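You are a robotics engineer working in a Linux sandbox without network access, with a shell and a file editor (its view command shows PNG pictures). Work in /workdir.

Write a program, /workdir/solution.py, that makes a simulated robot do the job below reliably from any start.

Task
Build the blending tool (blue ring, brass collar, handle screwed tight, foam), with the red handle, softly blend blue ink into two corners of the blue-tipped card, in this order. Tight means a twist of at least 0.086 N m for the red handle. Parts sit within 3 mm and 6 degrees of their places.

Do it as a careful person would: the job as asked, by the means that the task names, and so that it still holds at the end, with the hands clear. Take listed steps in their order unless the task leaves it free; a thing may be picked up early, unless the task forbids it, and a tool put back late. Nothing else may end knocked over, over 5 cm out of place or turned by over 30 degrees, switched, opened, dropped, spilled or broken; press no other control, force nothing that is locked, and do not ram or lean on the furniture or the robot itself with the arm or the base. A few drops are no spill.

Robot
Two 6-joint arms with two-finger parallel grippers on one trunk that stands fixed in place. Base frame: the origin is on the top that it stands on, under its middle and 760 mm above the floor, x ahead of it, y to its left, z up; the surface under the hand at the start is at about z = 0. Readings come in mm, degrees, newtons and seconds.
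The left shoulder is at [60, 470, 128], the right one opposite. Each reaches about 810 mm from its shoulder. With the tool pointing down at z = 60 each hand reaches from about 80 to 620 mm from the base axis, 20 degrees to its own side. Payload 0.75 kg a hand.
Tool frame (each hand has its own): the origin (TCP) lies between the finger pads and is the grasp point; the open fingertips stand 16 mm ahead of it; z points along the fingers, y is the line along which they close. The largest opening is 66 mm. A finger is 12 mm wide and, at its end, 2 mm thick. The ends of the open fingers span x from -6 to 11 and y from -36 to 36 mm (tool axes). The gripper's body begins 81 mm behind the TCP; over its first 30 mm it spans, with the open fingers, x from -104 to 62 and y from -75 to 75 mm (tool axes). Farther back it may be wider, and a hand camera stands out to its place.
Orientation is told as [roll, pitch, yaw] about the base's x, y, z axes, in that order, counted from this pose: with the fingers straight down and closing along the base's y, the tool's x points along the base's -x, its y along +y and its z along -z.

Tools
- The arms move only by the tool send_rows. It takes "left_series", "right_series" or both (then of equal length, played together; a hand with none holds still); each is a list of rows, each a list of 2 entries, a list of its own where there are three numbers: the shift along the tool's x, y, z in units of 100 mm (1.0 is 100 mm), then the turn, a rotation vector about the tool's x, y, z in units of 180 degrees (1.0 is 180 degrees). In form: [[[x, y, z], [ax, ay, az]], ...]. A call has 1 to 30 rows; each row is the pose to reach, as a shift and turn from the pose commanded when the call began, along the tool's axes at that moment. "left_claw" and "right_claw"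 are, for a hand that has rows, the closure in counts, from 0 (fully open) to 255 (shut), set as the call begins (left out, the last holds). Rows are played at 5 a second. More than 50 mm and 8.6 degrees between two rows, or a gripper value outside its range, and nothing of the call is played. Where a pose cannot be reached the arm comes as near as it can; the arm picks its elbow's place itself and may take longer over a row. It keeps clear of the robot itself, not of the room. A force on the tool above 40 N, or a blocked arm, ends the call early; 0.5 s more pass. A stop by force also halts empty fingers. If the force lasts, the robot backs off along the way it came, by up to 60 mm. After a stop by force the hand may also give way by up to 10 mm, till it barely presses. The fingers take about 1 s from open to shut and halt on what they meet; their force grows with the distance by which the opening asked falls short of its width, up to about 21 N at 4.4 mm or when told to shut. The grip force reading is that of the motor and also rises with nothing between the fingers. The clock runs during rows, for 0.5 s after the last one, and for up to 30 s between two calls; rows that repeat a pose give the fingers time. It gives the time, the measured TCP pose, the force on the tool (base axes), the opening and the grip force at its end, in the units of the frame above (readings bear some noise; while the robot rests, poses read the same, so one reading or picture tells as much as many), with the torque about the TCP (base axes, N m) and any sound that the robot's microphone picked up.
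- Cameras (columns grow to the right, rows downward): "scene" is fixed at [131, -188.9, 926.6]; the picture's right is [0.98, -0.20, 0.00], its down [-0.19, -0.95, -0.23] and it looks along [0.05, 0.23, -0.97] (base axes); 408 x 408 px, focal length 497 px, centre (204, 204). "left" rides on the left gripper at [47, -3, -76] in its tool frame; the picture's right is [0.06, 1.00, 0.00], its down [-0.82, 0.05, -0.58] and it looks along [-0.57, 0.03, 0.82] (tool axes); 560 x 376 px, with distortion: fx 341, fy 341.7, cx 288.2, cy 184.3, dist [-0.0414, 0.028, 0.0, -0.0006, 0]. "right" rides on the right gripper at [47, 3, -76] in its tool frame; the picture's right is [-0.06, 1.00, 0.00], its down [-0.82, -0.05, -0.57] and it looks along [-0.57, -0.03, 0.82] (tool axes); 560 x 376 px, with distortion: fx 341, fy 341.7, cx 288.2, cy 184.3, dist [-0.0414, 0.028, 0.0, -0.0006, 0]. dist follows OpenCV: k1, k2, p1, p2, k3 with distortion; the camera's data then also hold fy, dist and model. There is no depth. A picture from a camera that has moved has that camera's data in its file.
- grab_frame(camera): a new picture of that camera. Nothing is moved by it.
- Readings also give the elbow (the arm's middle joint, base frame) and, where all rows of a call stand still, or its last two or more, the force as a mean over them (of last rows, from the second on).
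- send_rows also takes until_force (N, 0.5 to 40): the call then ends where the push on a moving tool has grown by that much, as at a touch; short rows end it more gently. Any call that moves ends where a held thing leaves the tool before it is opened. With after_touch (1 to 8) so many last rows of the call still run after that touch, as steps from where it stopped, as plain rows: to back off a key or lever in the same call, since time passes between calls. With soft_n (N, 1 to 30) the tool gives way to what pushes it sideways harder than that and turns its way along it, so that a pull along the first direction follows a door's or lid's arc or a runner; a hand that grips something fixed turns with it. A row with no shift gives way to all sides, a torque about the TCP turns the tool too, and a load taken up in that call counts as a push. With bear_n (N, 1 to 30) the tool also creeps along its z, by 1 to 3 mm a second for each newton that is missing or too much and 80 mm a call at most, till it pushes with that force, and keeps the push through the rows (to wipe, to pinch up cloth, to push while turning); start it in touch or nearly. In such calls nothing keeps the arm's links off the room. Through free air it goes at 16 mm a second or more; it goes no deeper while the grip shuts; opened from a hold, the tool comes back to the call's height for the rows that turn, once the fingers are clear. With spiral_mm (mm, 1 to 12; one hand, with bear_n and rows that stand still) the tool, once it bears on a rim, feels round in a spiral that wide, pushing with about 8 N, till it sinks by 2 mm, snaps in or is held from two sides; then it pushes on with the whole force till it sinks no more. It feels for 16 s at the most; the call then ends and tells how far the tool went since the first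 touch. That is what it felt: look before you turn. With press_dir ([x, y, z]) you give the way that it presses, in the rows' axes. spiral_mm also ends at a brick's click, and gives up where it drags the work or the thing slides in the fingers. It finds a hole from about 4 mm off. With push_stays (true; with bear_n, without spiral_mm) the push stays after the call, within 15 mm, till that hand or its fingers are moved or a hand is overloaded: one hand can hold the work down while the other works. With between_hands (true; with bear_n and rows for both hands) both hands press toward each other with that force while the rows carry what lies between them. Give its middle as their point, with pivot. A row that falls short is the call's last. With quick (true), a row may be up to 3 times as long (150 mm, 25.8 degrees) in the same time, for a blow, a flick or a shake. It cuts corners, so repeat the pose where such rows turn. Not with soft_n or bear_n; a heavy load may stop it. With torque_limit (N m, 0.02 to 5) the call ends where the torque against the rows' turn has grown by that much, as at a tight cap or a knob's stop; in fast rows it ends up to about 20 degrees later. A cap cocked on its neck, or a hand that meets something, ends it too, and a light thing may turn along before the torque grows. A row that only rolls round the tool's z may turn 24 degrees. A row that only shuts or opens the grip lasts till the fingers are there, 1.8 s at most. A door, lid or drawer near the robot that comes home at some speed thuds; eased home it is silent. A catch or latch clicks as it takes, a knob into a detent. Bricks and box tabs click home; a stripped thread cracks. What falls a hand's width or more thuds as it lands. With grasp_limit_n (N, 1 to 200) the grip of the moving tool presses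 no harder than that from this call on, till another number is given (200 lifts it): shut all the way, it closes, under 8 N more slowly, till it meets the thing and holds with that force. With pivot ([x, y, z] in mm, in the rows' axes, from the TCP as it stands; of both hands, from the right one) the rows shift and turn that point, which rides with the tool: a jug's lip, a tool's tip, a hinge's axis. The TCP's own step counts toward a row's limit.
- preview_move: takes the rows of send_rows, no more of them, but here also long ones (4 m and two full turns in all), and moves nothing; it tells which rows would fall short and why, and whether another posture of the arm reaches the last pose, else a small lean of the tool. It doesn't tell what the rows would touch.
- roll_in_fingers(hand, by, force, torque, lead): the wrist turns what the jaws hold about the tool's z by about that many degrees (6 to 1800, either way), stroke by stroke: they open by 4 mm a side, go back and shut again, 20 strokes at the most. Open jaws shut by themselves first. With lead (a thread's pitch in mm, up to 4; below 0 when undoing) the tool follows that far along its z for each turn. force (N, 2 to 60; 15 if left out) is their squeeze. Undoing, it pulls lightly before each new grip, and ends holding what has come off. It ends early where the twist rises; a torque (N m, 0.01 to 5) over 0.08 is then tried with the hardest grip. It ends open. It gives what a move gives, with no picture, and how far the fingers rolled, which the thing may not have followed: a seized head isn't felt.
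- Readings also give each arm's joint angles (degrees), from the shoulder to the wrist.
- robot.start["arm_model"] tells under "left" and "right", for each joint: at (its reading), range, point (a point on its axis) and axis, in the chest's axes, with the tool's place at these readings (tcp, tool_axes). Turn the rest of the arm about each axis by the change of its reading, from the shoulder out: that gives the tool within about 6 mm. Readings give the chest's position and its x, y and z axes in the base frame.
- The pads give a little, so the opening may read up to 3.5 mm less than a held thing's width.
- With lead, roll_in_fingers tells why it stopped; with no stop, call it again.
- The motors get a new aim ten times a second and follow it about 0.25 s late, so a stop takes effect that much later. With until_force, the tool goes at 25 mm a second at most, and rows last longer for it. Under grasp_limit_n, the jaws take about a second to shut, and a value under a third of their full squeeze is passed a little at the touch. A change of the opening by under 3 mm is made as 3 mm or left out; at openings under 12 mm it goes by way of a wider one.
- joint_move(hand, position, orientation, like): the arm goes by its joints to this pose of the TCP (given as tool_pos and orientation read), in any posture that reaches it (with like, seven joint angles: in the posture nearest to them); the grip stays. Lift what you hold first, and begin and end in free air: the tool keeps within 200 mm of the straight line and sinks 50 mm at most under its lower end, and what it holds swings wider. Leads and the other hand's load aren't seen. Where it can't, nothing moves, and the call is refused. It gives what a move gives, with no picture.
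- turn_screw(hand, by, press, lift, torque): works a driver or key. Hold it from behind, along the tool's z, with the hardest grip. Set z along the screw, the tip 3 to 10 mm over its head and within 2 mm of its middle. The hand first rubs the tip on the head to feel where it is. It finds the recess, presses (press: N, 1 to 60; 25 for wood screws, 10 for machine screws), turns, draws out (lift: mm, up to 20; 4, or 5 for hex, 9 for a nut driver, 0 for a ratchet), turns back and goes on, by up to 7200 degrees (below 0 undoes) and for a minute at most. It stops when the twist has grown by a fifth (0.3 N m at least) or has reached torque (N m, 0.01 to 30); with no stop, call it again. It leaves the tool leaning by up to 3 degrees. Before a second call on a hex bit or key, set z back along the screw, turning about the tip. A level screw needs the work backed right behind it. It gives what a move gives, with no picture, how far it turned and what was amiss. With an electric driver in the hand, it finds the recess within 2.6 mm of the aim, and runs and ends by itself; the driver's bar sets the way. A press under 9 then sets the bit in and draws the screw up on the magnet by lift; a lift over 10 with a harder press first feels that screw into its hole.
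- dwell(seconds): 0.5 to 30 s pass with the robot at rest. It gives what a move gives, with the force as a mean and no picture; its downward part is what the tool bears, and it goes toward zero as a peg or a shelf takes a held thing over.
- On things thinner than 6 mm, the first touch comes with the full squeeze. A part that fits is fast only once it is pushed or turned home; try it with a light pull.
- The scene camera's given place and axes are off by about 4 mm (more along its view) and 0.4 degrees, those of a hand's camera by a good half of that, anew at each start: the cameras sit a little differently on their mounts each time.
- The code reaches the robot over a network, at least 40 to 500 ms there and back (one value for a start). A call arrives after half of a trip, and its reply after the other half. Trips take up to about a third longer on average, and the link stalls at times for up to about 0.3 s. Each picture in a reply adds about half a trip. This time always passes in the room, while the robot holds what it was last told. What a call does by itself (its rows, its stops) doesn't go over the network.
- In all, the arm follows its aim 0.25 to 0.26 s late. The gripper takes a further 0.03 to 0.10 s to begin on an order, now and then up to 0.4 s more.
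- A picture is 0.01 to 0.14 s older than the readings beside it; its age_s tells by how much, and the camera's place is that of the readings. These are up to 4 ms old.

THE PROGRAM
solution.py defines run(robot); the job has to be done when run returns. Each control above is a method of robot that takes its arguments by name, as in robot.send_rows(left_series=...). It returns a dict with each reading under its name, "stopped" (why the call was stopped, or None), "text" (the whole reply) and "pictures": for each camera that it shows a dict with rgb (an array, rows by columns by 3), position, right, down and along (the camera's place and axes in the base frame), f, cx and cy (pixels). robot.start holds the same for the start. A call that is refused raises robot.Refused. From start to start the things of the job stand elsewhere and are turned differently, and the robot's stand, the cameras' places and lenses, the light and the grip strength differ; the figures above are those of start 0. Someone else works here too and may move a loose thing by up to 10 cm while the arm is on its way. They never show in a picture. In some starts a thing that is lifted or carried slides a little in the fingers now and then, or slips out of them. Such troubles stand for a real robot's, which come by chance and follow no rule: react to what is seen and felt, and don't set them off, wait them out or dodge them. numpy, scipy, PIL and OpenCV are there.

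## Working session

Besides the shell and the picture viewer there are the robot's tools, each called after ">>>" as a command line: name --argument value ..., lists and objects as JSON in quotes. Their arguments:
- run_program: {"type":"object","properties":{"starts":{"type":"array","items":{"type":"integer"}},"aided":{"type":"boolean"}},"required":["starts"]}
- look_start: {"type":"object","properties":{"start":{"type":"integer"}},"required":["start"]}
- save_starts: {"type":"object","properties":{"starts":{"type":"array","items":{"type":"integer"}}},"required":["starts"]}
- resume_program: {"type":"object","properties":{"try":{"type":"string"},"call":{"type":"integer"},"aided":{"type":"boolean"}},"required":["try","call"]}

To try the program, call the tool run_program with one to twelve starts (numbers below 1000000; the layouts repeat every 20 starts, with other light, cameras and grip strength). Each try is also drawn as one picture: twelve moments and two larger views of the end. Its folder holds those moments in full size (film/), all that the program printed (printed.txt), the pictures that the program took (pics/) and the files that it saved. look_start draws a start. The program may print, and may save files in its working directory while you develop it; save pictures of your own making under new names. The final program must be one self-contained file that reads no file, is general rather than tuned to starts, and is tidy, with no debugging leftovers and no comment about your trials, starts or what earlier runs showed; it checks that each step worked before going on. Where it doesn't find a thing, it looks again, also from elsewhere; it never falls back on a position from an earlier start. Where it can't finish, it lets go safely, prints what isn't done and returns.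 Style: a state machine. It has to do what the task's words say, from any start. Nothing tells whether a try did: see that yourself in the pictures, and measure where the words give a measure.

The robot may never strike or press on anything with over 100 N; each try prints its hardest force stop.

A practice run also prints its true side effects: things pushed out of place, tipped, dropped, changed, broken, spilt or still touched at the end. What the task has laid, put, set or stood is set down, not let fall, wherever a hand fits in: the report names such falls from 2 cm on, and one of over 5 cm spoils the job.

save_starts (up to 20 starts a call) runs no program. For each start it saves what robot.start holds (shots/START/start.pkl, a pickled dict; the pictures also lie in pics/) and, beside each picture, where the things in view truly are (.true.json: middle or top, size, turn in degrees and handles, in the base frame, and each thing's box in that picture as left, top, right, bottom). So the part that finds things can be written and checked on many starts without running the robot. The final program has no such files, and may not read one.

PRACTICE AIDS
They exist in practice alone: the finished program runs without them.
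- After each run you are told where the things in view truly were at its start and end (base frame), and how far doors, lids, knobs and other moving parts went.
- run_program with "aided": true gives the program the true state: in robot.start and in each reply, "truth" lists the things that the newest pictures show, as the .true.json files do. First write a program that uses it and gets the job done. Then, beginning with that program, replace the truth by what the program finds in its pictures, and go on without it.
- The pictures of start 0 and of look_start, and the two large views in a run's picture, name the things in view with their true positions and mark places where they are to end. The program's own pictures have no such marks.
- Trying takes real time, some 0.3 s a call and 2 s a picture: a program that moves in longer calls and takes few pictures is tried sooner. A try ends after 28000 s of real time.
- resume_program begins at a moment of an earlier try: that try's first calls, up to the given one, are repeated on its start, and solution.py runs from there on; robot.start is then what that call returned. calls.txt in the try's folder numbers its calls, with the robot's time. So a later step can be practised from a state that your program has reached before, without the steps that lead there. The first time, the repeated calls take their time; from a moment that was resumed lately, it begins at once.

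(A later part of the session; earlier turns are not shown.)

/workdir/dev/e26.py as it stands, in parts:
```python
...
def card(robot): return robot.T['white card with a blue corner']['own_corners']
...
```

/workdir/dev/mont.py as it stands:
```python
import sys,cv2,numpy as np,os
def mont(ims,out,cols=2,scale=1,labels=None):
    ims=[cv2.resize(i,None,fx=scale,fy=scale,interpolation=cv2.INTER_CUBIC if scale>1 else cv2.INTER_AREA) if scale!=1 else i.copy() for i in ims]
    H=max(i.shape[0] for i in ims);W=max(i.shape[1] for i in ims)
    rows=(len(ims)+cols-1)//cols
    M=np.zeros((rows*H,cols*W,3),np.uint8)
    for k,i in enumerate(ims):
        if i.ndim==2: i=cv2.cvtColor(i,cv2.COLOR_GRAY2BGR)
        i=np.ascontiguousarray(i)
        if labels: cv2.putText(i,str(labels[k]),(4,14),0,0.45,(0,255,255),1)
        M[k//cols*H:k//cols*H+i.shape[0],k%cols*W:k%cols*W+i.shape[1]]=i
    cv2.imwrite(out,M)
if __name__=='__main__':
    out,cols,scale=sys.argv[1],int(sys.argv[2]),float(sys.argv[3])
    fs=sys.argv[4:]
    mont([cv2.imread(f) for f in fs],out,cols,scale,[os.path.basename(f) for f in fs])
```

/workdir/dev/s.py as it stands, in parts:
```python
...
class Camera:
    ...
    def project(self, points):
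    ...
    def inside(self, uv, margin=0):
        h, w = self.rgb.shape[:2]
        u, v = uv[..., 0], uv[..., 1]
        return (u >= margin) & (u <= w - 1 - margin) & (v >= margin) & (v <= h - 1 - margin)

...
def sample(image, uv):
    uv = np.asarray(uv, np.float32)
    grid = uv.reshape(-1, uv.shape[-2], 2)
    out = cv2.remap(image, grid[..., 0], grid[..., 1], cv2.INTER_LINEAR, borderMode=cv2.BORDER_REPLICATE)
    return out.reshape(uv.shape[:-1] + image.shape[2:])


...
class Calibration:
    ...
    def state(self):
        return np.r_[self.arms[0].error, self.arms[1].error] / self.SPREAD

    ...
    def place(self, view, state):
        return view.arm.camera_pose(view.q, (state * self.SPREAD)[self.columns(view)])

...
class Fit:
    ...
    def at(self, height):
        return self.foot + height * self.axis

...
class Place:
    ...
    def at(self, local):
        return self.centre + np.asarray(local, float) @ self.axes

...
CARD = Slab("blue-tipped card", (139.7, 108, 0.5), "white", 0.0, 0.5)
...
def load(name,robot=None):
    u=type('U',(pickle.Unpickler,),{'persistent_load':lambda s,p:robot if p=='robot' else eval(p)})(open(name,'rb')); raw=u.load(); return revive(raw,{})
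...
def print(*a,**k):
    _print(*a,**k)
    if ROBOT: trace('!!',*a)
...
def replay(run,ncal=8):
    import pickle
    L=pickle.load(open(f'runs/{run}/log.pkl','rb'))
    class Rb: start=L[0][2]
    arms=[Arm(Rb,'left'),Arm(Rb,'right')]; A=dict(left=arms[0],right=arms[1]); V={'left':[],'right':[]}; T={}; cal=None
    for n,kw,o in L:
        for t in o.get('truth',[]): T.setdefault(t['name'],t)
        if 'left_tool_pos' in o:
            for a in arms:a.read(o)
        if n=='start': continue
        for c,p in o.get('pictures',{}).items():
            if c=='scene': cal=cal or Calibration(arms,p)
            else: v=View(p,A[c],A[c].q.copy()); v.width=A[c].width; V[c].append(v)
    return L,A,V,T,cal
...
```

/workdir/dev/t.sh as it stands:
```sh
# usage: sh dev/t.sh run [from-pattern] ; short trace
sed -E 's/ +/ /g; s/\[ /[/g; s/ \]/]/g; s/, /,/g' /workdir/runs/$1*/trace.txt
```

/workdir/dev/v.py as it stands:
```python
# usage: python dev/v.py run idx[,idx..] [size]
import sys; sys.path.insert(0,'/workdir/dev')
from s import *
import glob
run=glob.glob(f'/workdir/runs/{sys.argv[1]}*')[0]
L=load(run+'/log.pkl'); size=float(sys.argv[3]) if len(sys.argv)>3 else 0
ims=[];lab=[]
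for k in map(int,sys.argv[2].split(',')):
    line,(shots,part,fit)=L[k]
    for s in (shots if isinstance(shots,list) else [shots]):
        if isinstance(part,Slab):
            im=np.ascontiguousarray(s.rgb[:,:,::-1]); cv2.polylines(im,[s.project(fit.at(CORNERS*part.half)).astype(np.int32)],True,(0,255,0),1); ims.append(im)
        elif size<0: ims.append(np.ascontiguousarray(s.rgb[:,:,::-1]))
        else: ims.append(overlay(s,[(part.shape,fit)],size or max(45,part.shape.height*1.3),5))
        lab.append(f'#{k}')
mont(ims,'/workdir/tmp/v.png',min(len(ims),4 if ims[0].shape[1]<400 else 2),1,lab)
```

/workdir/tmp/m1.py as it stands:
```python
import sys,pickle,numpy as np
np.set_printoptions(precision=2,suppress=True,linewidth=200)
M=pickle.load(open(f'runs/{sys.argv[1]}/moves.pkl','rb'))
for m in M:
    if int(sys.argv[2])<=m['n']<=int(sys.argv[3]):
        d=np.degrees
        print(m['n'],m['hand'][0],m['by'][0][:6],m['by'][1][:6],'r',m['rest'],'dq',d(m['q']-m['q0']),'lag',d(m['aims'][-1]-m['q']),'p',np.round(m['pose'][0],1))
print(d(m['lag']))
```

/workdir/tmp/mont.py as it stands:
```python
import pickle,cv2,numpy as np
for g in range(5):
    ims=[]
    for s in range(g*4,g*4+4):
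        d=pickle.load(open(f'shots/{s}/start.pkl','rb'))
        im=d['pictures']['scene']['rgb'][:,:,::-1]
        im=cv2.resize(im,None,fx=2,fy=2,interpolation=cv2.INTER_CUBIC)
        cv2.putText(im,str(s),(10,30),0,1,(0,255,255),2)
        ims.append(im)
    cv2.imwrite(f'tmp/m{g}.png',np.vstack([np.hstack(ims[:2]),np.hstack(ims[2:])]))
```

```bash
cd /workdir && sh dev/t.sh 046_start45 | grep -v '^grip' | cut -c1-200 | sed -n '176,$p' | sed -E 's/ring\[.*ndle/ndle/'
```

```text
[0.06 -0.03 -0.02 -0.04 -0. -0.07 0.02 0.04 -0.01 -0.03 -0.05 -0.05 -0.05 0.04 0.02]
head seen [0.75 -2.45 1.56] [1. -0. 0.02] 0.59 #65
head held [0.29 -0.07 -0.52] 29.70
[0.05 0.04 0.2 0.14 0.12 0.18]
twist 0.17 16.50 29.70
put tool -0.05 [300.85 -139.5 53.84] [-0. -0. -1.] tilt 0.00
sunk True [1.44 1.27 -1.66]
== INSPECT call 662 t1184 p99 head[308,-139,22]t0y28 ndle[308,-139,63]t0y26 disc[220,-130,12]t180y-96
examine [301.47 -138.66 43.83] [('tool',([301.58,-139.32,-0.01]),0,0.72),('tool with the foam',([311.61,-144.79,23.53]),80,0.22)] #67
== FOAM call 667 t1192 p101 head[308,-139,22]t0y28 ndle[308,-139,63]t0y26 disc[220,-130,12]t180y-96
examine [213.87 -130.84 11.8] [('foam',([213.75,-130.79,9.]),0,0.9)] #68
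grasp tool right (([301.58,-138.32,53.99]),([0.,0.,-1.]),34)
last look tool [0.02 -0.04 -0.01] 0.79 #69
at 0.74 [0.16 -0.76 0.2]
width 16.50
foam seen [0.14 0.43 -0.] 0.75 #71
foam touch True [-0.69 -1.65 -1.14]
put tool with the foam -0.09 [280.63 -19.84 60.33] [-0. -0.01 -1.] tilt 0.00
sunk True [0.47 1.5 -1.47]
== INSPECT call 702 t1256 p105 head[288,-19,28]t0y25 ndle[288,-19,69]t0y24 disc[288,-16,3]t180y-110
examine [280.52 -18.46 46.83] [('tool',([281.87,-19.35,-0.]),0,0.48),('tool with the foam',([281.7 ,-19.23,0.]),0,0.71)] #72
== HAND_OVER call 707 t1264 p107 head[288,-19,28]t0y25 ndle[288,-19,69]t0y24 disc[288,-16,3]t180y-110
grasp tool with the foam left (([282.21,-20.09,59.6]),([0.,0.,-1.]),34)
last look tool with the foam [-0.14 -0.17 0.01] 0.76 #73
at 0.73 [1.19 0.2 -1.11]
width 16.50
== INK call 720 t1296 p109 head[289,-17,43]t1y18 ndle[289,-18,84]t1y15 disc[290,-15,18]t179y-117
watch open ink pad [258.21 298.1 5.] 126.05 1.00 #77
tap True [1.45 -1.79 0.52] -4.85
tap True [0.63 -2.08 0.26] -5.52
== BLEND call 740 t1337 p111 head[262,300,71]t2y36 ndle[264,299,112]t2y33 disc[261,302,46]t178y-99
corners [(-0.0,([213.29,122.38,0.5])),(-0.0,([353.45,229.79,0.5])),(-0.0,([213.75,230.38,0.5]))]
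watch blue-tipped card [283.48 175.99 0.5] 179.79 1.00 #80
tint 3 -0.00 [-0.0,-0.01] 0
brush 2.40 [1,-1,1,-1,1,-1,1,-1] [-0.61 -0.55 -1.06]
== BLEND call 756 t1377 p113 head[229,212,62]t3y21 ndle[229,210,103]t3y15 disc[228,215,37]t177y-114
watch blue-tipped card [286.5 168.91 0.5] 181.86 1.00 #83
tint 3 -0.00 [-0.01,-0.0] 1
brush 3.10 [1,-1,1,-1,1,-1,1,-1] [-0.72 0.11 0.33]
== BLEND call 772 t1416 p115 head[217,189,62]t4y21 ndle[217,186,104]t4y14 disc[216,192,38]t176y-114
watch blue-tipped card [287.9 166.32 0.5] 182.94 1.00 #86
tint 3 0.05 [0.02,0.05] 2
== INK call 776 t1424 p117 head[271,291,101]t2y49 ndle[272,291,142]t2y42 disc[269,293,76]t178y-86
watch open ink pad [257.24 299.15 5.] 125.78 0.99 #89
tap True [1.72 -2.9 -0.14] -6.59
== BLEND call 789 t1452 p119 head[260,298,69]t3y37 ndle[262,297,110]t3y31 disc[258,301,44]t177y-98
watch blue-tipped card [288.1 165.99 0.5] 182.90 1.00 #92
tint 3 0.06 [0.06,0.05] 0
brush 3.10 [1,-1,1,-1,1,-1,1,-1] [-0.33 -0.58 -0.57]
== BLEND call 805 t1492 p121 head[236,203,61]t4y21 ndle[237,201,102]t4y14 disc[236,207,37]t176y-114
watch blue-tipped card [292.27 167.78 0.5] 178.97 1.00 #95
tint 3 0.12 [0.12,0.09] 1
brush 3.10 [-1,1,-1,1,-1,1,-1,1] [1.08 -0.93 -1.08]
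== BLEND call 821 t1532 p123 head[241,196,64]t3y24 ndle[242,195,105]t3y15 disc[240,200,39]t177y-111
watch blue-tipped card [299.59 166.29 0.5] 175.94 1.00 #98
tint 3 0.11 [0.11,0.08] 2
== INK call 825 t1540 p125 head[279,293,101]t3y50 ndle[281,293,143]t3y42 disc[277,296,77]t177y-85
watch open ink pad [256.8 298.56 5.] 125.62 1.00 #101
tap True [2.72 -2.65 -1.01] -9.94
== BLEND call 838 t1569 p127 head[261,301,70]t5y39 ndle[265,299,111]t5y31 disc[259,304,45]t175y-96
watch blue-tipped card [299.62 166.25 0.5] 176.00 1.00 #104
tint 3 0.11 [0.1,0.11] 0
brush 3.10 [-1,1,-1,-1,-1,1,-1,1] [-0.6 0.21 0.5]
== BLEND call 854 t1609 p129 head[272,217,63]t2y26 ndle[273,216,105]t2y17 disc[272,219,38]t178y-109
watch blue-tipped card [299.68 160.44 0.5] 182.26 1.00 #107
tint 3 0.16 [0.15,0.16] 1
brush 3.80 [-1,1,-1,1,-1,1,-1,1] [-0.27 -0.51 -0.42]
== BLEND call 870 t1649 p131 head[252,189,62]t2y24 ndle[252,187,104]t2y15 disc[252,192,38]t178y-111
watch blue-tipped card [314.15 151.73 0.5] 180.06 1.00 #110
tint 3 0.21 [0.2,0.21] 2
== INK call 874 t1658 p133 head[284,282,103]t5y50 ndle[288,281,144]t5y42 disc[281,285,78]t175y-85
watch open ink pad [255.69 300.83 5.] 126.25 1.00 #113
tap True [0.95 -2.45 0.79] -5.20
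== BLEND call 886 t1685 p135 head[260,301,70]t2y40 ndle[261,300,111]t2y31 disc[259,303,45]t178y-95
watch blue-tipped card [314.24 151.74 0.5] 180.16 1.00 #116
tint 3 0.21 [0.21,0.21] 0
brush 3.80 [-1,1,-1,-1,-1,1,-1,1] [-1.03 1.28 0.06]
== BLEND call 902 t1725 p137 head[255,217,62]t3y25 ndle[256,215,104]t3y17 disc[254,220,38]t177y-110
watch blue-tipped card [305.72 150.37 0.5] 185.58 1.00 #119
tint 3 0.26 [0.26,0.25] 1
brush 4.00 [1,-1,1,-1,1,-1,1,-1] [-0.59 0.43 0.46]
== BLEND call 918 t1765 p139 head[228,198,59]t4y23 ndle[229,196,100]t4y14 disc[228,202,35]t176y-112
watch blue-tipped card [306.78 152.34 0.5] 185.46 1.00 #122
tint 3 0.34 [0.32,0.34] 2
== BLEND call 922 t1773 p141 head[288,269,100]t8y51 ndle[293,267,141]t8y42 disc[284,272,76]t172y-84
watch blue-tipped card [307.06 152.25 0.5] 185.18 1.00 #125
tint 2 0.02 [0.02,0.0] 2
!! Trouble with blending two corners: the tool has slid in the fingers
put tool with the foam -0.02 [400.27 260.44 57.74] [0.11 -0. -0.99] tilt 0.00
sunk True [0.6 -2.64 -0.54]
== INSPECT call 949 t1822 p143 head[406,258,28]t0y81 ndle[406,258,69]t0y72 disc[404,259,3]t180y-54
examine [400.68 257.32 47.76] [('tool',([399.9 ,256.62,-0.]),0,0.48),('tool with the foam',([400.35,256.87,0.01]),0,0.65)] #126
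== HAND_OVER call 954 t1830 p145 head[406,258,28]t0y81 ndle[406,258,69]t0y72 disc[404,259,3]t180y-54
grasp tool with the foam left (([400.35,257.87,59.61]),([0.,0.,-1.]),34)
last look tool with the foam [0.22 0.07 -0.01] 0.71 #127
at 1.66 [1.42 -1.53 0.02]
width 16.70
== BLEND call 964 t1852 p147 head[411,258,47]t2y81 ndle[409,257,89]t2y73 disc[410,259,22]t178y-54
watch blue-tipped card [307.43 152.31 0.5] 185.47 1.00 #131
tint 2 0.00 [-0.04,0.0] 2
brush 4.00 [1,-1,1,-1,1,-1,1,-1] [-0.54 -1.14 0.7]
== BLEND call 980 t1897 p149 head[361,195,62]t1y-48 ndle[361,194,104]t1y-57 disc[363,196,38]t179y177
watch blue-tipped card [302.35 148.84 0.5] 185.95 1.00 #134
tint 2 0.09 [0.09,0.09] 3
brush 4.00 [1,-1,1,-1,1,-1,1,-1] [-0.8 -1.21 0.62]
== BLEND call 996 t1936 p151 head[334,207,64]t1y-49 ndle[334,206,105]t1y-58 disc[335,208,39]t179y176
watch blue-tipped card [295.37 137.82 0.5] 180.82 0.99 #137
tint 2 0.09 [0.09,0.09] 4
== INK call 1000 t1945 p153 head[386,277,103]t1y-39 ndle[387,277,145]t1y-47 disc[387,278,78]t179y-174
watch open ink pad [254.97 300.86 5.] 126.17 1.00 #140
tap True [-0.27 -0.22 -0.19] -1.83
== BLEND call 1010 t1971 p155 head[259,304,71]t1y-50 ndle[260,303,112]t1y-58 disc[261,304,46]t179y176
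watch blue-tipped card [295.46 137.95 0.5] 180.78 0.95 #143
tint 2 0.12 [0.12,0.1] 0
brush 4.00 [1,-1,1,1,1,-1,1,1] [0.53 0.36 0.07]
== BLEND call 1026 t2011 p157 head[363,180,56]t4y-52 ndle[365,178,98]t4y-59 disc[364,182,32]t176y173
ABORT
```

```bash
cd /workdir && python dev/v.py 046_start45 34,35,36,37,40,41,42,45 90
```

```text
(no output)
```

View /workdir/tmp/v.png

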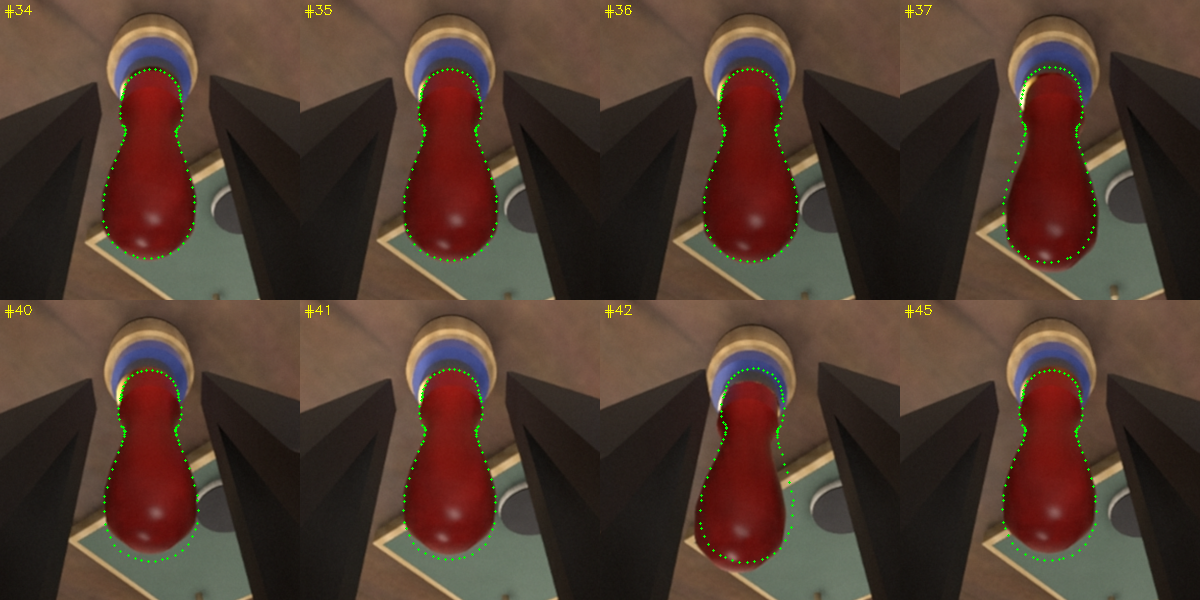

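```bash
cd /workdir && ls runs/046_start45 | grep -v '^ck' ; ls runs/046_start45/pics | head -8; ls runs/046_start45/pics | wc -l; sh dev/t.sh 046_start45 | grep '^grip red' | cut -c1-260; sh dev/t.sh 046_start44 | grep -A1 -E '^grip red' | cut -c1-260 | grep -v '^--'; sh dev/t.sh 046_start44 | grep -E '^(over|height)'
```

```text
calls.txt
film
film.png
log.pkl
moves.pkl
pics
printed.txt
solution.py
trace.txt
000_left.json
000_left.png
000_right.json
000_right.png
000_scene.json
000_scene.png
004_right.json
004_right.png
320
grip red handle [41.93 0. 28.29] [-0.91 0. -0.42] (([42.41,0.47,27.63]),([-0.91,0. ,-0.42]),0.83) (([42.21,0.45,27.89]),([-0.91,0. ,-0.42]),0.83) (([42.88,0.5 ,25.2]),([-0.94,-0. ,-0.35]),0.88) 17.20 #15
grip red handle [1.3 0. 18.85] [-0. -0. -1.] (([0.49,0.43,19.]),([-0.,-0.,-1.]),0.73) (([0.35,0.41,19.36]),([-0.,-0.,-1.]),0.75) (([0.46,0.6 ,18.77]),([0.01,-0.01,-1.]),0.8) 16.50 #18
grip red handle [0.49 0.43 19.] [-0. -0. -1.] (([0.52,0.43,19.06]),([-0.,-0.,-1.]),0.74) (([0.48,0.42,19.18]),([-0.,-0.,-1.]),0.74) (([0.49,0.53,18.83]),([0.01,-0. ,-1.]),0.79) 16.50 #20
grip red handle [0.52 0.43 19.06] [-0. -0. -1.] (([0.45,0.46,19.12]),([-0.,-0.,-1.]),0.76) (([0.38,0.46,19.28]),([-0.,-0.,-1.]),0.76) (([0.44,0.58,18.88]),([0.01,-0. ,-1.]),0.79) 16.50 #22
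grip red handle [0.45 0.46 19.12] [-0. -0. -1.] (([0.42,0.46,19.18]),([-0.,-0.,-1.]),0.74) (([0.37,0.46,19.28]),([-0.,-0.,-1.]),0.75) (([0.38,0.59,18.84]),([0.02,-0. ,-1.]),0.78) 16.50 #24
grip red handle [0.42 0.46 19.18] [-0. -0. -1.] (([0.44,0.47,19.14]),([-0.,-0.,-1.]),0.76) (([0.46,0.47,19.12]),([-0.,-0.,-1.]),0.76) (([0.42,0.58,18.73]),([0.02,-0. ,-1.]),0.79) 16.50 #26
grip red handle [0.44 0.47 19.14] [-0. -0. -1.] (([0.44,0.47,19.15]),([-0.,-0.,-1.]),0.75) (([0.43,0.47,19.2]),([-0.,-0.,-1.]),0.75) (([0.47,0.56,18.78]),([0.01,-0. ,-1.]),0.79) 16.50 #28
grip red handle [0.44 0.47 19.15] [-0. -0. -1.] (([0.49,0.47,19.1]),([-0.,-0.,-1.]),0.73) (([0.52,0.46,19.05]),([-0.,-0.,-1.]),0.74) (([0.43,0.58,18.67]),([0.02,-0. ,-1.]),0.79) 16.50 #30
grip red handle [0.49 0.47 19.1] [-0. -0. -1.] (([0.43,0.49,19.16]),([-0.,-0.,-1.]),0.73) (([0.4 ,0.49,19.24]),([-0.,-0.,-1.]),0.73) (([0.41,0.59,18.69]),([0.02,-0. ,-1.]),0.77) 16.50 #32
grip red handle [-41.17 0. 15.22] [1. -0. -0.01] (([-41.74,0.85,15.92]),([1. ,-0. ,-0.01]),0.8) (([-42.24,0.84,17.01]),([1. ,-0. ,-0.01]),0.86) (([-42.53,1.05,17.04]),([1. ,-0.01,0.02]),0.91) 17.00 #13
put red handle -2.72 [152.62 -239.16 25.75] [0. 0. -1.] tilt 89.62
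grip red handle [39.26 0. 30.58] [-0.85 0. -0.52] (([38.42,-0.08,31.35]),([-0.85,0. ,-0.52]),0.68) (([38.45,-0.17,33.22]),([-0.85,0. ,-0.52]),0.69) (([35.88,-0.76,35.33]),([-0.76,0.03,-0.65]),0.85) 17.30 #18
put red handle -0.79 [137.34 -142.28 50.24] [0.64 0.4 -0.65] tilt 0.00
grip red handle [0.12 0. 18.32] [0.01 0. -1.] (([0.14,0.41,18.6]),([0.01,-0. ,-1.]),0.72) (([-0.3 ,0.37,20.09]),([0.01,-0. ,-1.]),0.76) (([-0.32,0.39,19.57]),([0.02,0. ,-1.]),0.81) 16.60 #21
stud [-0.05 -0.12 -0.01] 0.80 #22
grip red handle [0.14 0.41 18.6] [0.01 -0. -1.] (([0.1 ,0.4 ,18.84]),([0.01,-0. ,-1.]),0.72) (([-0.31,0.39,20.08]),([0.01,-0. ,-1.]),0.76) (([-0.34,0.4 ,19.58]),([0.02,0. ,-1.]),0.82) 16.60 #23
stud [-0.56 -0.48 -0.] 0.85 #24
grip red handle [0.1 0.4 18.84] [0.01 -0. -1.] (([0.05,0.39,19.02]),([0.01,-0. ,-1.]),0.73) (([-0.43,0.37,20.39]),([0.01,-0. ,-1.]),0.76) (([-0.36,0.4 ,19.69]),([0.03,-0. ,-1.]),0.81) 16.60 #25
stud [-0.76 -0.71 -0.] 0.83 #26
over 0.31 [-0.5 0.14 -0.15]
height 37.53 [1.09 0.18 -0.]
over 0.33 [-0.71 -0.04 -0.94]
height 37.06 [1.61 0.5 -0.]
over 0.60 [0.8 -0.31 -0.32]
height 43.05 [0.65 -0.11 0.01]
over 0.59 [0.78 -0.31 -0.23]
height 42.85 [0.29 -0.12 0.]
over 0.59 [1.89 -0.15 -1.57]
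height 37.93 [-0.12 0.67 -0.01]
```

```bash
cd /workdir && python dev/v.py 046_start45 18,20,22,24,26,28,30,32 70
```

```text
(no output)
```

View /workdir/tmp/v.png

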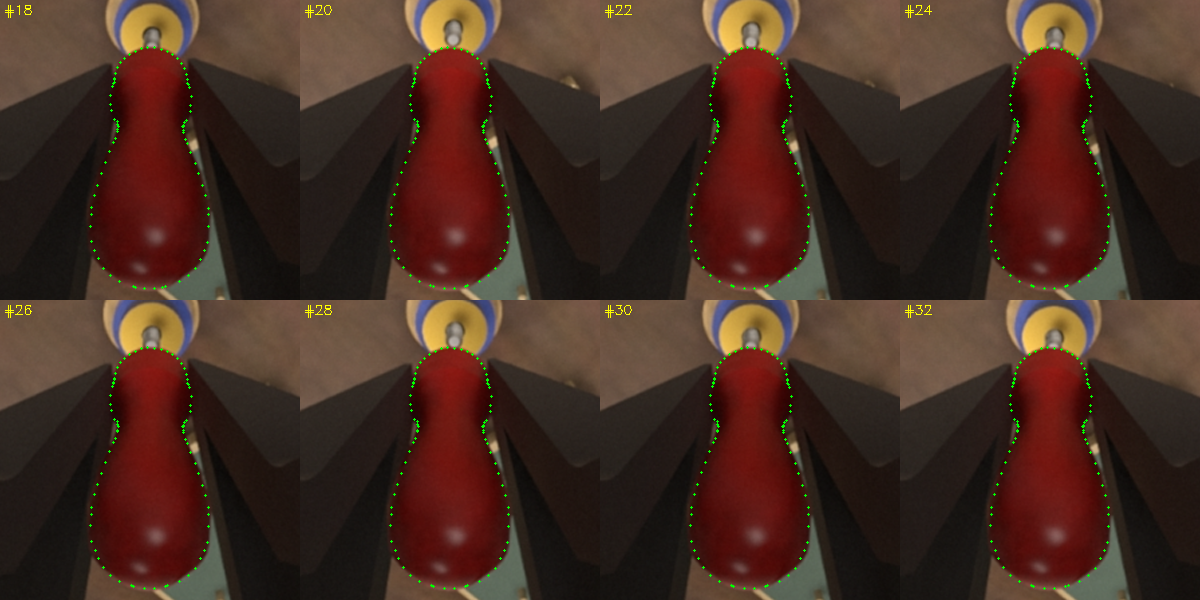

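```bash
cd /workdir && ls runs/046_start45/pics | sed -n 60,130p | tr '\n' ' '; cat runs/046_start45/pics/004_right.json | head -c 900; echo; python tmp/m1.py 046_start45 196 281 | cut -c1-190
```

```text
080_right.png 084_right.json 084_right.png 093_right.json 093_right.png 1016_left.json 1016_left.png 1018_left.json 1018_left.png 1021_left.json 1021_left.png 1028_left.json 1028_left.png 1030_left.json 1030_left.png 1032_left.json 1032_left.png 1047_left.json 1047_left.png 1049_left.json 1049_left.png 1063_left.json 1063_left.png 1065_left.json 1065_left.png 1067_left.json 1067_left.png 1069_left.json 1069_left.png 1077_left.json 1077_left.png 1080_left.json 1080_left.png 119_right.json 119_right.png 122_right.json 122_right.png 124_right.json 124_right.png 126_right.json 126_right.png 130_right.json 130_right.png 140_right.json 140_right.png 154_right.json 154_right.png 171_right.json 171_right.png 174_right.json 174_right.png 176_right.json 176_right.png 178_right.json 178_right.png 182_right.json 182_right.png 188_right.json 188_right.png 204_right.json 204_right.png 206_right.json 206_right.png 209_right.json 209_right.png 219_right.json 219_right.png 234_right.json 234_right.png 248_right.json 248_right.png {"position": [220.9, -57.7, 221.5], "right": [0.058, 0.9982, -0.014], "down": [0.902, -0.0464, 0.4291], "along": [0.4277, -0.0375, -0.9031], "f": 341.0, "cx": 288.2, "cy": 184.3, "fy": 341.7, "dist": [-0.0414, 0.028, 0.0, -0.0006, 0], "model": "radial", "age_s": 0.046}
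196 r lower onto_s r 1 dq [ 0.02  0.02 -0.01 -0.   -0.01  0.02] lag [-0.06  0.59 -0.19  0.44  0.05 -0.35] p [235.4 -51.9  61.9]
197 r lower onto_s r 1 dq [ 0.    0.01  0.02 -0.   -0.03  0.  ] lag [-0.06  0.8  -0.21  0.44  0.08 -0.35] p [235.4 -51.9  61.7]
198 r lower onto_s r 1 dq [-0.02  0.1  -0.16  0.04  0.16 -0.04] lag [-0.05  0.93 -0.04  0.4  -0.08 -0.31] p [235.5 -51.7  61.8]
199 r follow move r 2 dq [-0.06 -1.74 -2.64  0.55  5.06 -0.28] lag [-0.23 -1.72 -0.53  0.83  0.07 -0.28] p [233.3 -53.   88.6]
201 r follow hover r 2 dq [-0.03  0.88  2.52  0.39 -4.3  -0.21] lag [-0.16  0.61  0.2   0.49 -0.2  -0.12] p [233.9 -49.9  68.9]
202 r trim hover r 1 dq [-0.17  0.    0.08 -0.33 -0.08 -0.14] lag [ 0.01  0.61  0.12  0.44 -0.12  0.02] p [236.1 -51.1  68.5]
203 r trim hover r 1 dq [ 0.03  0.01  0.08 -0.15 -0.14  0.19] lag [-0.03  0.61  0.04  0.82 -0.01 -0.18] p [236.3 -51.1  68.1]
204 r lower onto_s r 1 dq [ 0.    0.36  0.18  0.25 -0.2  -0.19] lag [-0.03  0.75 -0.14  0.57  0.19  0.01] p [235.4 -51.4  64.3]
205 r trim onto_s r 1 dq [-0.01  0.05  0.    0.04  0.04 -0.03] lag [-0.01  0.7  -0.14  0.62  0.12  0.04] p [235.3 -51.6  63.9]
206 r trim onto_s r 1 dq [-0.02  0.01  0.04  0.   -0.05 -0.02] lag [ 0.    0.69 -0.19  0.7   0.1   0.06] p [235.4 -51.7  63.6]
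207 r trim onto_s r 1 dq [-0.01  0.06 -0.03  0.04  0.07 -0.02] lag [ 0.01  0.63 -0.15  0.78 -0.04  0.08] p [235.3 -51.8  63.3]
208 r trim onto_s r 1 dq [-0.04  0.01  0.13  0.34 -0.14  0.03] lag [ 0.05  0.62 -0.28  0.54  0.01  0.05] p [234.5 -51.7  62.7]
209 r trim onto_s r 1 dq [ 0.01  0.23 -0.11 -0.03  0.11  0.02] lag [ 0.04  0.39 -0.16  0.45 -0.21  0.03] p [234.5 -51.7  61.4]
210 r lower onto_s r 1 dq [ 0.02  0.01  0.02 -0.04 -0.13  0.03] lag [ 0.02  0.61 -0.19  0.49 -0.08 -0.01] p [234.6 -51.4  61.2]
211 r lower onto_s r 1 dq [ 0.01 -0.05  0.04  0.03 -0.21 -0.01] lag [ 0.01  0.88 -0.22  0.46  0.13 -0.  ] p [234.7 -50.8  61.3]
212 r follow move r 2 dq [ 0.15 -1.56 -2.7  -0.54  4.88  0.36] lag [ 0.05 -1.77 -0.66  0.6   0.37 -0.09] p [234.5 -52.1  87. ]
214 r follow hover r 2 dq [ 0.04  1.    1.95  0.34 -3.84 -0.09] lag [-0.24  0.68  0.2   0.61 -0.11 -0.32] p [235.2 -48.   69.3]
215 r trim hover r 1 dq [-0.09  0.28 -0.05 -0.49  0.25 -0.1 ] lag [-0.15  0.4   0.25  0.7  -0.26 -0.22] p [236.9 -49.7  67.3]
216 r trim hover r 1 dq [-0.03 -0.04  0.08  0.24 -0.02 -0.23] lag [-0.12  0.43  0.17  0.65 -0.3   0.01] p [236.3 -49.8  67.2]
217 r lower onto_s r 1 dq [-0.05  0.5  -0.07  0.14 -0.05  0.2 ] lag [-0.06  0.32  0.24  0.51 -0.25 -0.19] p [236.3 -49.8  63.5]
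218 r lower onto_s r 1 dq [ 0.   -0.03  0.4  -0.04 -0.47 -0.08] lag [-0.06  0.57 -0.16  0.55  0.21 -0.11] p [236.3 -50.3  61.8]
219 r lower onto_s r 1 dq [-0.02  0.03 -0.04  0.04  0.1   0.06] lag [-0.04  0.76 -0.12  0.52  0.12 -0.18] p [236.3 -50.5  61.7]
220 r lower onto_s r 1 dq [ 0.01 -0.01  0.04 -0.04 -0.12  0.03] lag [-0.05  1.   -0.16  0.55  0.24 -0.21] p [236.4 -50.3  61.6]
221 r lower onto_s r 1 dq [-0.02  0.   -0.    0.04  0.09 -0.14] lag [-0.03  1.22 -0.16  0.51  0.15 -0.07] p [236.3 -50.6  61.6]
222 r follow move r 2 dq [ 0.15 -1.68 -2.56 -0.03  4.38  0.17] lag [ 0.04 -1.79 -0.53  0.44  0.37 -0.01] p [235.  -50.3  87.7]
224 r follow hover r 2 dq [ 0.21  0.51  3.17 -0.09 -4.11  0.36] lag [-0.13  0.68 -0.05  0.57 -0.17 -0.34] p [233.8 -50.8  67.7]
225 r trim hover r 1 dq [ 0.03 -0.01  0.1  -0.45 -0.05  0.2 ] lag [-0.15  0.69 -0.15  0.71 -0.4  -0.54] p [234.8 -51.6  67.3]
226 r trim hover r 1 dq [-0.01  0.14 -0.14  0.03 -0.22 -0.01] lag [-0.15  0.55 -0.01  0.72 -0.52 -0.53] p [235.4 -50.3  66.8]
227 r lower onto_s r 1 dq [-0.01  0.28  0.05 -0.04 -0.43 -0.08] lag [-0.14  0.6  -0.06  0.76 -0.09 -0.45] p [235.9 -49.6  64.3]
228 r trim onto_s r 1 dq [ 0.03  0.11  0.04 -0.02  0.39  0.03] lag [-0.17  0.49 -0.1   0.85 -0.18 -0.48] p [235.1 -51.1  63.3]
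229 r lower onto_s r 1 dq [-0.03  0.22 -0.06  0.07  0.03 -0.06] lag [-0.14  0.49 -0.03  0.77 -0.2  -0.42] p [235.1 -51.1  61.8]
230 r lower onto_s r 1 dq [-0.01  0.06 -0.09  0.03 -0.19 -0.02] lag [-0.13  0.66  0.05  0.74 -0.01 -0.4 ] p [235.5 -50.1  61.8]
231 r lower onto_s r 1 dq [ 0.02  0.03 -0.03 -0.06  0.13  0.05] lag [-0.15  0.85  0.08  0.81 -0.14 -0.45] p [235.4 -50.4  61.7]
232 r follow move r 2 dq [-0.15 -1.66 -2.62  0.27  4.51 -0.37] lag [-0.25 -1.67 -0.77  0.97  0.47 -0.36] p [235.4 -50.8  87.8]
234 r follow hover r 2 dq [-0.19  0.76  2.75  0.45 -4.18 -0.17] lag [-0.13  0.68  0.01  0.63 -0.1  -0.27] p [236.2 -49.8  68.2]
235 r lower onto_s r 1 dq [ 0.01  0.38  0.16  0.   -0.22  0.02] lag [-0.14  0.8  -0.15  0.62  0.12 -0.29] p [236.  -50.3  64.4]
236 r trim onto_s r 1 dq [-0.02  0.05 -0.01  0.04  0.05 -0.04] lag [-0.12  0.75 -0.14  0.5   0.09 -0.25] p [235.9 -50.5  64. ]
237 r lower onto_s r 1 dq [ 0.01  0.27  0.05 -0.03 -0.09  0.03] lag [-0.13  0.7  -0.19  0.53  0.18 -0.28] p [235.9 -50.7  61.6]
238 r lower onto_s r 1 dq [-0.01  0.01 -0.    0.   -0.01 -0.01] lag [-0.12  0.91 -0.18  0.53  0.19 -0.27] p [236.  -50.7  61.5]
239 r lower onto_s r 1 dq [-0.01  0.02 -0.04  0.    0.01 -0.01] lag [-0.11  1.11 -0.14  0.53  0.18 -0.26] p [236.1 -50.6  61.5]
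240 r lower onto_s r 1 dq [-0.02  0.04 -0.07  0.04  0.12 -0.04] lag [-0.09  1.3  -0.07  0.49  0.05 -0.23] p [236.1 -50.7  61.6]
241 r follow move r 2 dq [ 0.13 -1.95 -2.32 -0.07  4.3   0.08] lag [ 0.07 -1.43 -1.03  0.34  0.56 -0.06] p [234.7 -51.2  88.6]
243 r follow hover r 2 dq [ 0.05  1.32  2.36  0.09 -4.    0.01] lag [ 0.09  0.45 -0.01  0.32 -0.13 -0.05] p [235.3 -48.8  66.1]
244 r lower onto_s r 1 dq [ 0.03  0.27 -0.06 -0.07 -0.09  0.06] lag [ 0.06  0.43  0.04  0.39 -0.05 -0.11] p [235.5 -48.5  64.2]
245 r trim onto_s r 1 dq [ 0.07  0.04 -0.04 -0.45  0.04  0.25] lag [-0.01  0.39  0.08  0.71  0.05 -0.36] p [236.3 -48.8  64.1]
246 r trim onto_s r 1 dq [ 0.01 -0.    0.07 -0.   -0.06  0.01] lag [-0.02  0.39  0.02  0.82  0.25 -0.37] p [236.2 -48.9  63.8]
247 r trim onto_s r 1 dq [ 0.02  0.18 -0.08  0.26  0.56 -0.08] lag [-0.05  0.21  0.1   0.66 -0.19 -0.28] p [234.5 -50.1  62.7]
248 r trim onto_s r 1 dq [ 0.02 -0.01  0.06  0.03 -0.27  0.02] lag [-0.07  0.22  0.04  0.46 -0.18 -0.3 ] p [234.6 -49.4  62.5]
249 r trim onto_s r 1 dq [ 0.03  0.06 -0.11 -0.48 -0.    0.12] lag [-0.1   0.16  0.14  0.71 -0.28 -0.42] p [236.  -49.4  62.6]
250 r lower onto_s r 1 dq [-0.01 -0.02  0.1   0.03 -0.3  -0.01] lag [-0.09  0.41  0.05  0.68  0.02 -0.4 ] p [236.2 -49.   62.3]
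251 r lower onto_s r 1 dq [-0.03  0.08 -0.04  0.04  0.05 -0.05] lag [-0.06  0.55  0.08  0.65 -0.03 -0.36] p [236.3 -49.1  61.8]
252 r lower onto_s r 1 dq [ 0.02  0.03 -0.03 -0.    0.    0.02] lag [-0.08  0.74  0.12  0.65 -0.03 -0.38] p [236.2 -48.9  61.7]
253 r follow move r 2 dq [-0.18 -1.64 -2.55  0.27  4.75 -0.39] lag [-0.21 -1.92 -0.53  0.89 -0.02 -0.18] p [235.9 -50.5  87.5]
255 r follow hover r 2 dq [-0.    0.64  2.82  0.26 -4.95  0.34] lag [-0.25  0.57  0.02  0.75  0.16 -0.38] p [237.2 -46.9  68.2]
256 r trim hover r 1 dq [-0.02  0.18 -0.17 -0.02  0.21 -0.11] lag [-0.23  0.39  0.19  0.58  0.26 -0.27] p [237.4 -47.   67.7]
257 r trim hover r 1 dq [-0.13 -0.04  0.22  0.04 -0.09 -0.14] lag [-0.1   0.43 -0.03  0.41  0.67 -0.13] p [237.9 -48.1  66.9]
258 r lower onto_s r 1 dq [ 0.01  0.21  0.07 -0.01  0.58  0.01] lag [-0.11  0.57 -0.1   0.42  0.1  -0.14] p [236.8 -50.5  64.8]
259 r lower onto_s r 1 dq [ 0.01  0.27 -0.07 -0.03  0.03  0.02] lag [-0.12  0.42 -0.03  0.45  0.07 -0.17] p [236.8 -50.5  63.1]
260 r trim onto_s r 1 dq [-0.03  0.09 -0.03  0.04  0.03 -0.05] lag [-0.09  0.33  0.    0.5  -0.32 -0.12] p [236.9 -50.6  62.5]
261 r trim onto_s r 1 dq [-0.    0.04 -0.07  0.    0.03 -0.  ] lag [-0.09  0.29  0.07  0.6  -0.69 -0.12] p [237.  -50.4  62.5]
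262 r trim onto_s r 1 dq [ 0.    0.03 -0.   -0.02 -0.66  0.02] lag [-0.09  0.26  0.07  0.73 -0.33 -0.14] p [238.  -48.3  62.2]
263 r trim onto_s r 1 dq [ 0.03 -0.02  0.05  0.34 -0.04 -0.  ] lag [-0.12  0.28  0.02  0.52 -0.03 -0.14] p [236.7 -47.9  62.1]
264 r trim onto_s r 1 dq [ 0.03  0.03 -0.   -0.11  0.01  0.17] lag [-0.15  0.25  0.02  0.4   0.19 -0.3 ] p [236.8 -48.   61.9]
265 r lower onto_s r 1 dq [-0.03  0.04 -0.02  0.04  0.08 -0.14] lag [-0.12  0.44  0.05  0.35  0.12 -0.16] p [236.8 -48.2  61.7]
266 r lower onto_s r 1 dq [-0.01 -0.03  0.05  0.   -0.02 -0.01] lag [-0.11  0.7  -0.01  0.35  0.14 -0.15] p [236.8 -48.4  61.7]
267 r lower onto_s r 1 dq [-0.01  0.02  0.01  0.   -0.03 -0.01] lag [-0.1   0.9  -0.01  0.35  0.17 -0.14] p [236.9 -48.4  61.5]
268 r follow move r 2 dq [-0.07 -2.17 -2.01  0.03  4.18 -0.05] lag [ 0.24 -1.6  -0.81  0.2   0.54 -0.12] p [236.3 -50.3  88.9]
270 r follow hover r 2 dq [ 0.24  0.72  2.86 -0.25 -4.23  0.12] lag [ 0.08  0.39  0.51  0.52 -0.13 -0.2 ] p [236.2 -49.2  69. ]
271 r trim hover r 1 dq [-0.    0.01  0.24  0.01  0.07 -0.  ] lag [ 0.08  0.38  0.27  0.55  0.25 -0.2 ] p [235.6 -50.6  67.7]
272 r lower onto_s r 1 dq [-0.01  0.47 -0.08 -0.01  0.47 -0.01] lag [ 0.09  0.35  0.35  0.56 -0.22 -0.19] p [235.1 -52.2  64.4]
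273 r trim onto_s r 1 dq [ 0.01  0.02  0.05 -0.   -0.07  0.01] lag [ 0.08  0.33  0.3   0.62 -0.34 -0.2 ] p [235.  -52.2  64. ]
274 r trim onto_s r 1 dq [ 0.03 -0.04  0.14 -0.04 -0.2   0.04] lag [ 0.06  0.37  0.16  0.7  -0.31 -0.25] p [234.9 -52.2  63.5]
275 r trim onto_s r 1 dq [-0.01  0.07  0.12 -0.01 -0.5   0.  ] lag [ 0.07  0.3   0.04  0.74  0.03 -0.25] p [235.5 -51.3  62.4]
276 r trim onto_s r 1 dq [-0.    0.04  0.01  0.04  0.04 -0.02] lag [ 0.07  0.26  0.02  0.77  0.12 -0.23] p [235.3 -51.5  62. ]
277 r trim onto_s r 1 dq [ 0.13 -0.06  0.14 -0.   -0.08  0.13] lag [-0.06  0.32 -0.12  0.8   0.28 -0.36] p [234.2 -51.5  61.8]
278 r lower onto_s r 1 dq [-0.02  0.06 -0.05 -0.02  0.52 -0.02] lag [-0.04  0.48 -0.07  0.82 -0.24 -0.34] p [233.7 -53.1  61.6]
279 r lower onto_s r 1 dq [ 0.    0.03 -0.01 -0.   -0.02  0.01] lag [-0.04  0.68 -0.06  0.82 -0.22 -0.34] p [233.7 -53.   61.4]
280 r lower onto_s r 1 dq [ 0.01  0.25 -0.07 -0.   -0.17  0.01] lag [-0.05  0.66  0.01  0.82 -0.05 -0.36] p [233.9 -52.3  59.8]
281 r lower onto_s r 1 dq [ 0.    0.34 -0.01  0.05  0.08 -0.11] lag [-0.06  0.54  0.02  0.78 -0.13 -0.25] p [233.5 -52.8  57.1]
[[-0.02 -0.57 -0.75 -0.27 -0.09 -0.22]
 [-0.08  1.07  0.09 -0.24  0.31  0.19]]
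```

```bash
cd /workdir && cat > tmp/t14.py <<'E'
import sys; sys.path.insert(0,'/workdir/dev')
from s import *
import glob
for run,cks in (('046_start45',(145,281,667,702,720,1026)),('046_start44',None)):
    fs=sorted(glob.glob(f'runs/{run}/ck*.pkl'),key=lambda f:int(f.split('ck')[-1][:-4]))
    for f in fs:
        n,T,job=load(f)
        if job.state.name in('STAND','SCREW','FOAM','HAND_OVER','PUT_AWAY') :
            print(run,n,job.state.name,[(k[-6:],T[k]['centre'],T[k]['tilt']) for k in ('wooden head','red handle','fresh foam disc')], {p.name[-8:]:f.foot for p,f in job.room.fits.items()})
print(T['red handle']); print(T['fresh foam disc']); print(list(T))
E
python tmp/t14.py | cut -c1-330
```

```text
046_start45 145 STAND [('n head', [242.0, -51.0, 22.0], 0), ('handle', [181.0, -43.0, 9.0], 89), ('m disc', [220.0, -130.0, 12.0], 180)] {'d handle': array([165.68, -70.27,  10.41]), 'foam': array([ 213.87, -130.84,    9.  ]), 'e collar': array([235.72, -51.32,  -0.  ])}
046_start45 281 SCREW [('n head', [241.0, -51.0, 22.0], 1), ('handle', [242.0, -50.0, 66.0], 1), ('m disc', [220.0, -130.0, 12.0], 180)] {'foam': array([ 213.87, -130.84,    9.  ]), 'e collar': array([236.61, -50.78,  -0.01])}
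046_start45 338 SCREW [('n head', [239.0, -58.0, 22.0], 0), ('handle', [239.0, -58.0, 64.0], 0), ('m disc', [220.0, -130.0, 12.0], 180)] {'foam': array([ 213.87, -130.84,    9.  ]), 'tool': array([232.52, -58.72,  -0.01])}
046_start45 393 SCREW [('n head', [238.0, -54.0, 22.0], 0), ('handle', [238.0, -54.0, 63.0], 0), ('m disc', [220.0, -130.0, 12.0], 180)] {'foam': array([ 213.87, -130.84,    9.  ]), 'tool': array([232.23, -54.19,  -0.  ])}
046_start45 512 SCREW [('n head', [313.0, 4.0, 22.0], 0), ('handle', [313.0, 4.0, 63.0], 0), ('m disc', [220.0, -130.0, 12.0], 180)] {'foam': array([ 213.87, -130.84,    9.  ]), 'tool': array([306.47,   3.22,  -0.  ])}
046_start45 667 FOAM [('n head', [308.0, -139.0, 22.0], 0), ('handle', [308.0, -139.0, 63.0], 0), ('m disc', [220.0, -130.0, 12.0], 180)] {'foam': array([ 213.87, -130.84,    9.  ]), 'tool': array([ 301.58, -139.32,   -0.01])}
046_start45 707 HAND_OVER [('n head', [288.0, -19.0, 28.0], 0), ('handle', [288.0, -19.0, 69.0], 0), ('m disc', [288.0, -16.0, 3.0], 180)] {'the foam': array([281.7 , -19.23,   0.  ])}
046_start45 954 HAND_OVER [('n head', [406.0, 258.0, 28.0], 0), ('handle', [406.0, 258.0, 69.0], 0), ('m disc', [404.0, 259.0, 3.0], 180)] {'the foam': array([400.35, 256.87,   0.01])}
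046_start44 124 STAND [('n head', [303.0, -140.0, 22.0], 0), ('handle', [184.0, -278.0, 9.0], 89), ('m disc', [287.0, -238.0, 12.0], 180)] {'d handle': array([ 175.23, -253.16,   10.5 ]), 'foam': array([ 282.16, -243.71,    9.  ]), 'e collar': array([ 299.85, -144.86,    0.  ])}
046_start44 146 STAND [('n head', [303.0, -140.0, 22.0], 0), ('handle', [78.0, -144.0, 9.0], 89), ('m disc', [287.0, -238.0, 12.0], 180)] {'foam': array([ 282.16, -243.71,    9.  ]), 'd handle': array([ 153.2, -240.5,    0. ]), 'e collar': array([ 299.84, -144.83,    0.  ])}
046_start44 240 SCREW [('n head', [303.0, -140.0, 22.0], 1), ('handle', [303.0, -140.0, 66.0], 1), ('m disc', [287.0, -238.0, 12.0], 180)] {'foam': array([ 282.16, -243.71,    9.  ]), 'e collar': array([ 298.47, -146.14,   -0.01])}
046_start44 382 FOAM [('n head', [304.0, -153.0, 22.0], 0), ('handle', [304.0, -153.0, 63.0], 0), ('m disc', [287.0, -238.0, 12.0], 180)] {'foam': array([ 282.16, -243.71,    9.  ]), 'tool': array([ 300.32, -158.25,   -0.01])}
046_start44 425 HAND_OVER [('n head', [223.0, -34.0, 28.0], 0), ('handle', [223.0, -34.0, 69.0], 0), ('m disc', [222.0, -32.0, 3.0], 180)] {'the foam': array([221.21, -38.83,   0.  ])}
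046_start44 502 HAND_OVER [('n head', [401.0, 188.0, 28.0], 0), ('handle', [401.0, 188.0, 69.0], 0), ('m disc', [399.0, 189.0, 3.0], 180)] {'the foam': array([402.6 , 180.13,   0.01])}
046_start44 564 HAND_OVER [('n head', [381.0, 188.0, 28.0], 0), ('handle', [381.0, 188.0, 69.0], 0), ('m disc', [383.0, 189.0, 3.0], 180)] {'the foam': array([382.12, 181.18,   0.01])}
046_start44 760 HAND_OVER [('n head', [382.0, 189.0, 28.0], 0), ('handle', [382.0, 189.0, 69.0], 0), ('m disc', [382.0, 191.0, 3.0], 180)] {'the foam': array([383.42, 182.11,   0.01])}
046_start44 839 PUT_AWAY [('n head', [382.0, 199.0, 105.0], 2), ('handle', [383.0, 199.0, 146.0], 2), ('m disc', [380.0, 198.0, 80.0], 178)] {}
{'name': 'red handle', 'centre': [224.0, -34.0, 69.0], 'size': [19.0, 19.0, 56.0], 'yaw': 34.0, 'tilt': 0, 'foot_top_z': [41.0, 97.0]}
{'name': 'fresh foam disc', 'centre': [223.0, -35.0, 3.0], 'size': [32.0, 32.0, 6.0], 'yaw': 39.0, 'tilt': 180, 'foot_top_z': [0.0, 6.0]}
['wooden head', 'blue ring', 'brass collar', 'fresh foam disc', 'red handle', 'white card with a blue corner', 'white gift tag blank', 'kraft gift tag blank', 'blank white card', 'cream card', 'scrap card with trial dabs', 'spare blending tool', 'red ink pad lid', 'red ink pad', 'heat tool switch', 'rubber roller', 'craft heat t
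```

```bash
cd /workdir && cat > dev/card.py <<'E'
# usage: python dev/card.py run idx,idx ; rectified card views + blueness
import sys; sys.path.insert(0,'/workdir/dev')
from s import *
import glob
run=glob.glob(f'/workdir/runs/{sys.argv[1]}*')[0]
L=load(run+'/log.pkl')
idx=[k for k,(l,f) in enumerate(L) if f[1] is CARD]
sel=[idx[int(k[1:])] if k[0]=='c' else int(k) for k in sys.argv[2].split(',')]
rows=[]
for k in sel:
    line,(shots,part,place)=L[k]
    u,v=np.meshgrid(np.arange(-76,76,.5),np.arange(-60,60,.5))
    P=place.at(np.dstack([u,v]))
    ims=[]
    for s in shots[:2]:
        uv=s.project(P); ok=(s.inside(uv,1)*sample(s.free,uv))[...,None]
        im=(sample(s.rgb,uv)*ok).astype(np.uint8)[:,:,::-1]
        c=sample(s.colour,uv); b=-(c[...,1]+c[...,2]); w=np.percentile(b[(ok[...,0]>.5)&(np.abs(u)<66)&(np.abs(v)<50)],35)
        hm=(cv2.applyColorMap(np.clip((b-w)*400+20,0,255).astype(np.uint8),cv2.COLORMAP_TURBO)*ok).astype(np.uint8)
        ims+=[np.ascontiguousarray(im),hm]
    cv2.putText(ims[0],f'#{k}',(4,14),0,.5,(0,255,255),1)
    rows.append(np.hstack(ims))
cv2.imwrite('/workdir/tmp/v.png',np.vstack(rows))
E
python dev/card.py 046_start44 c-1 && cp tmp/v.png tmp/a.png && python dev/card.py 046_start45 122,143 && python -c "
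import cv2,numpy as np
cv2.imwrite('/workdir/tmp/v.png',np.vstack([cv2.imread('/workdir/tmp/a.png'),cv2.imread('/workdir/tmp/v.png')]))"
```

```text
(no output)
```

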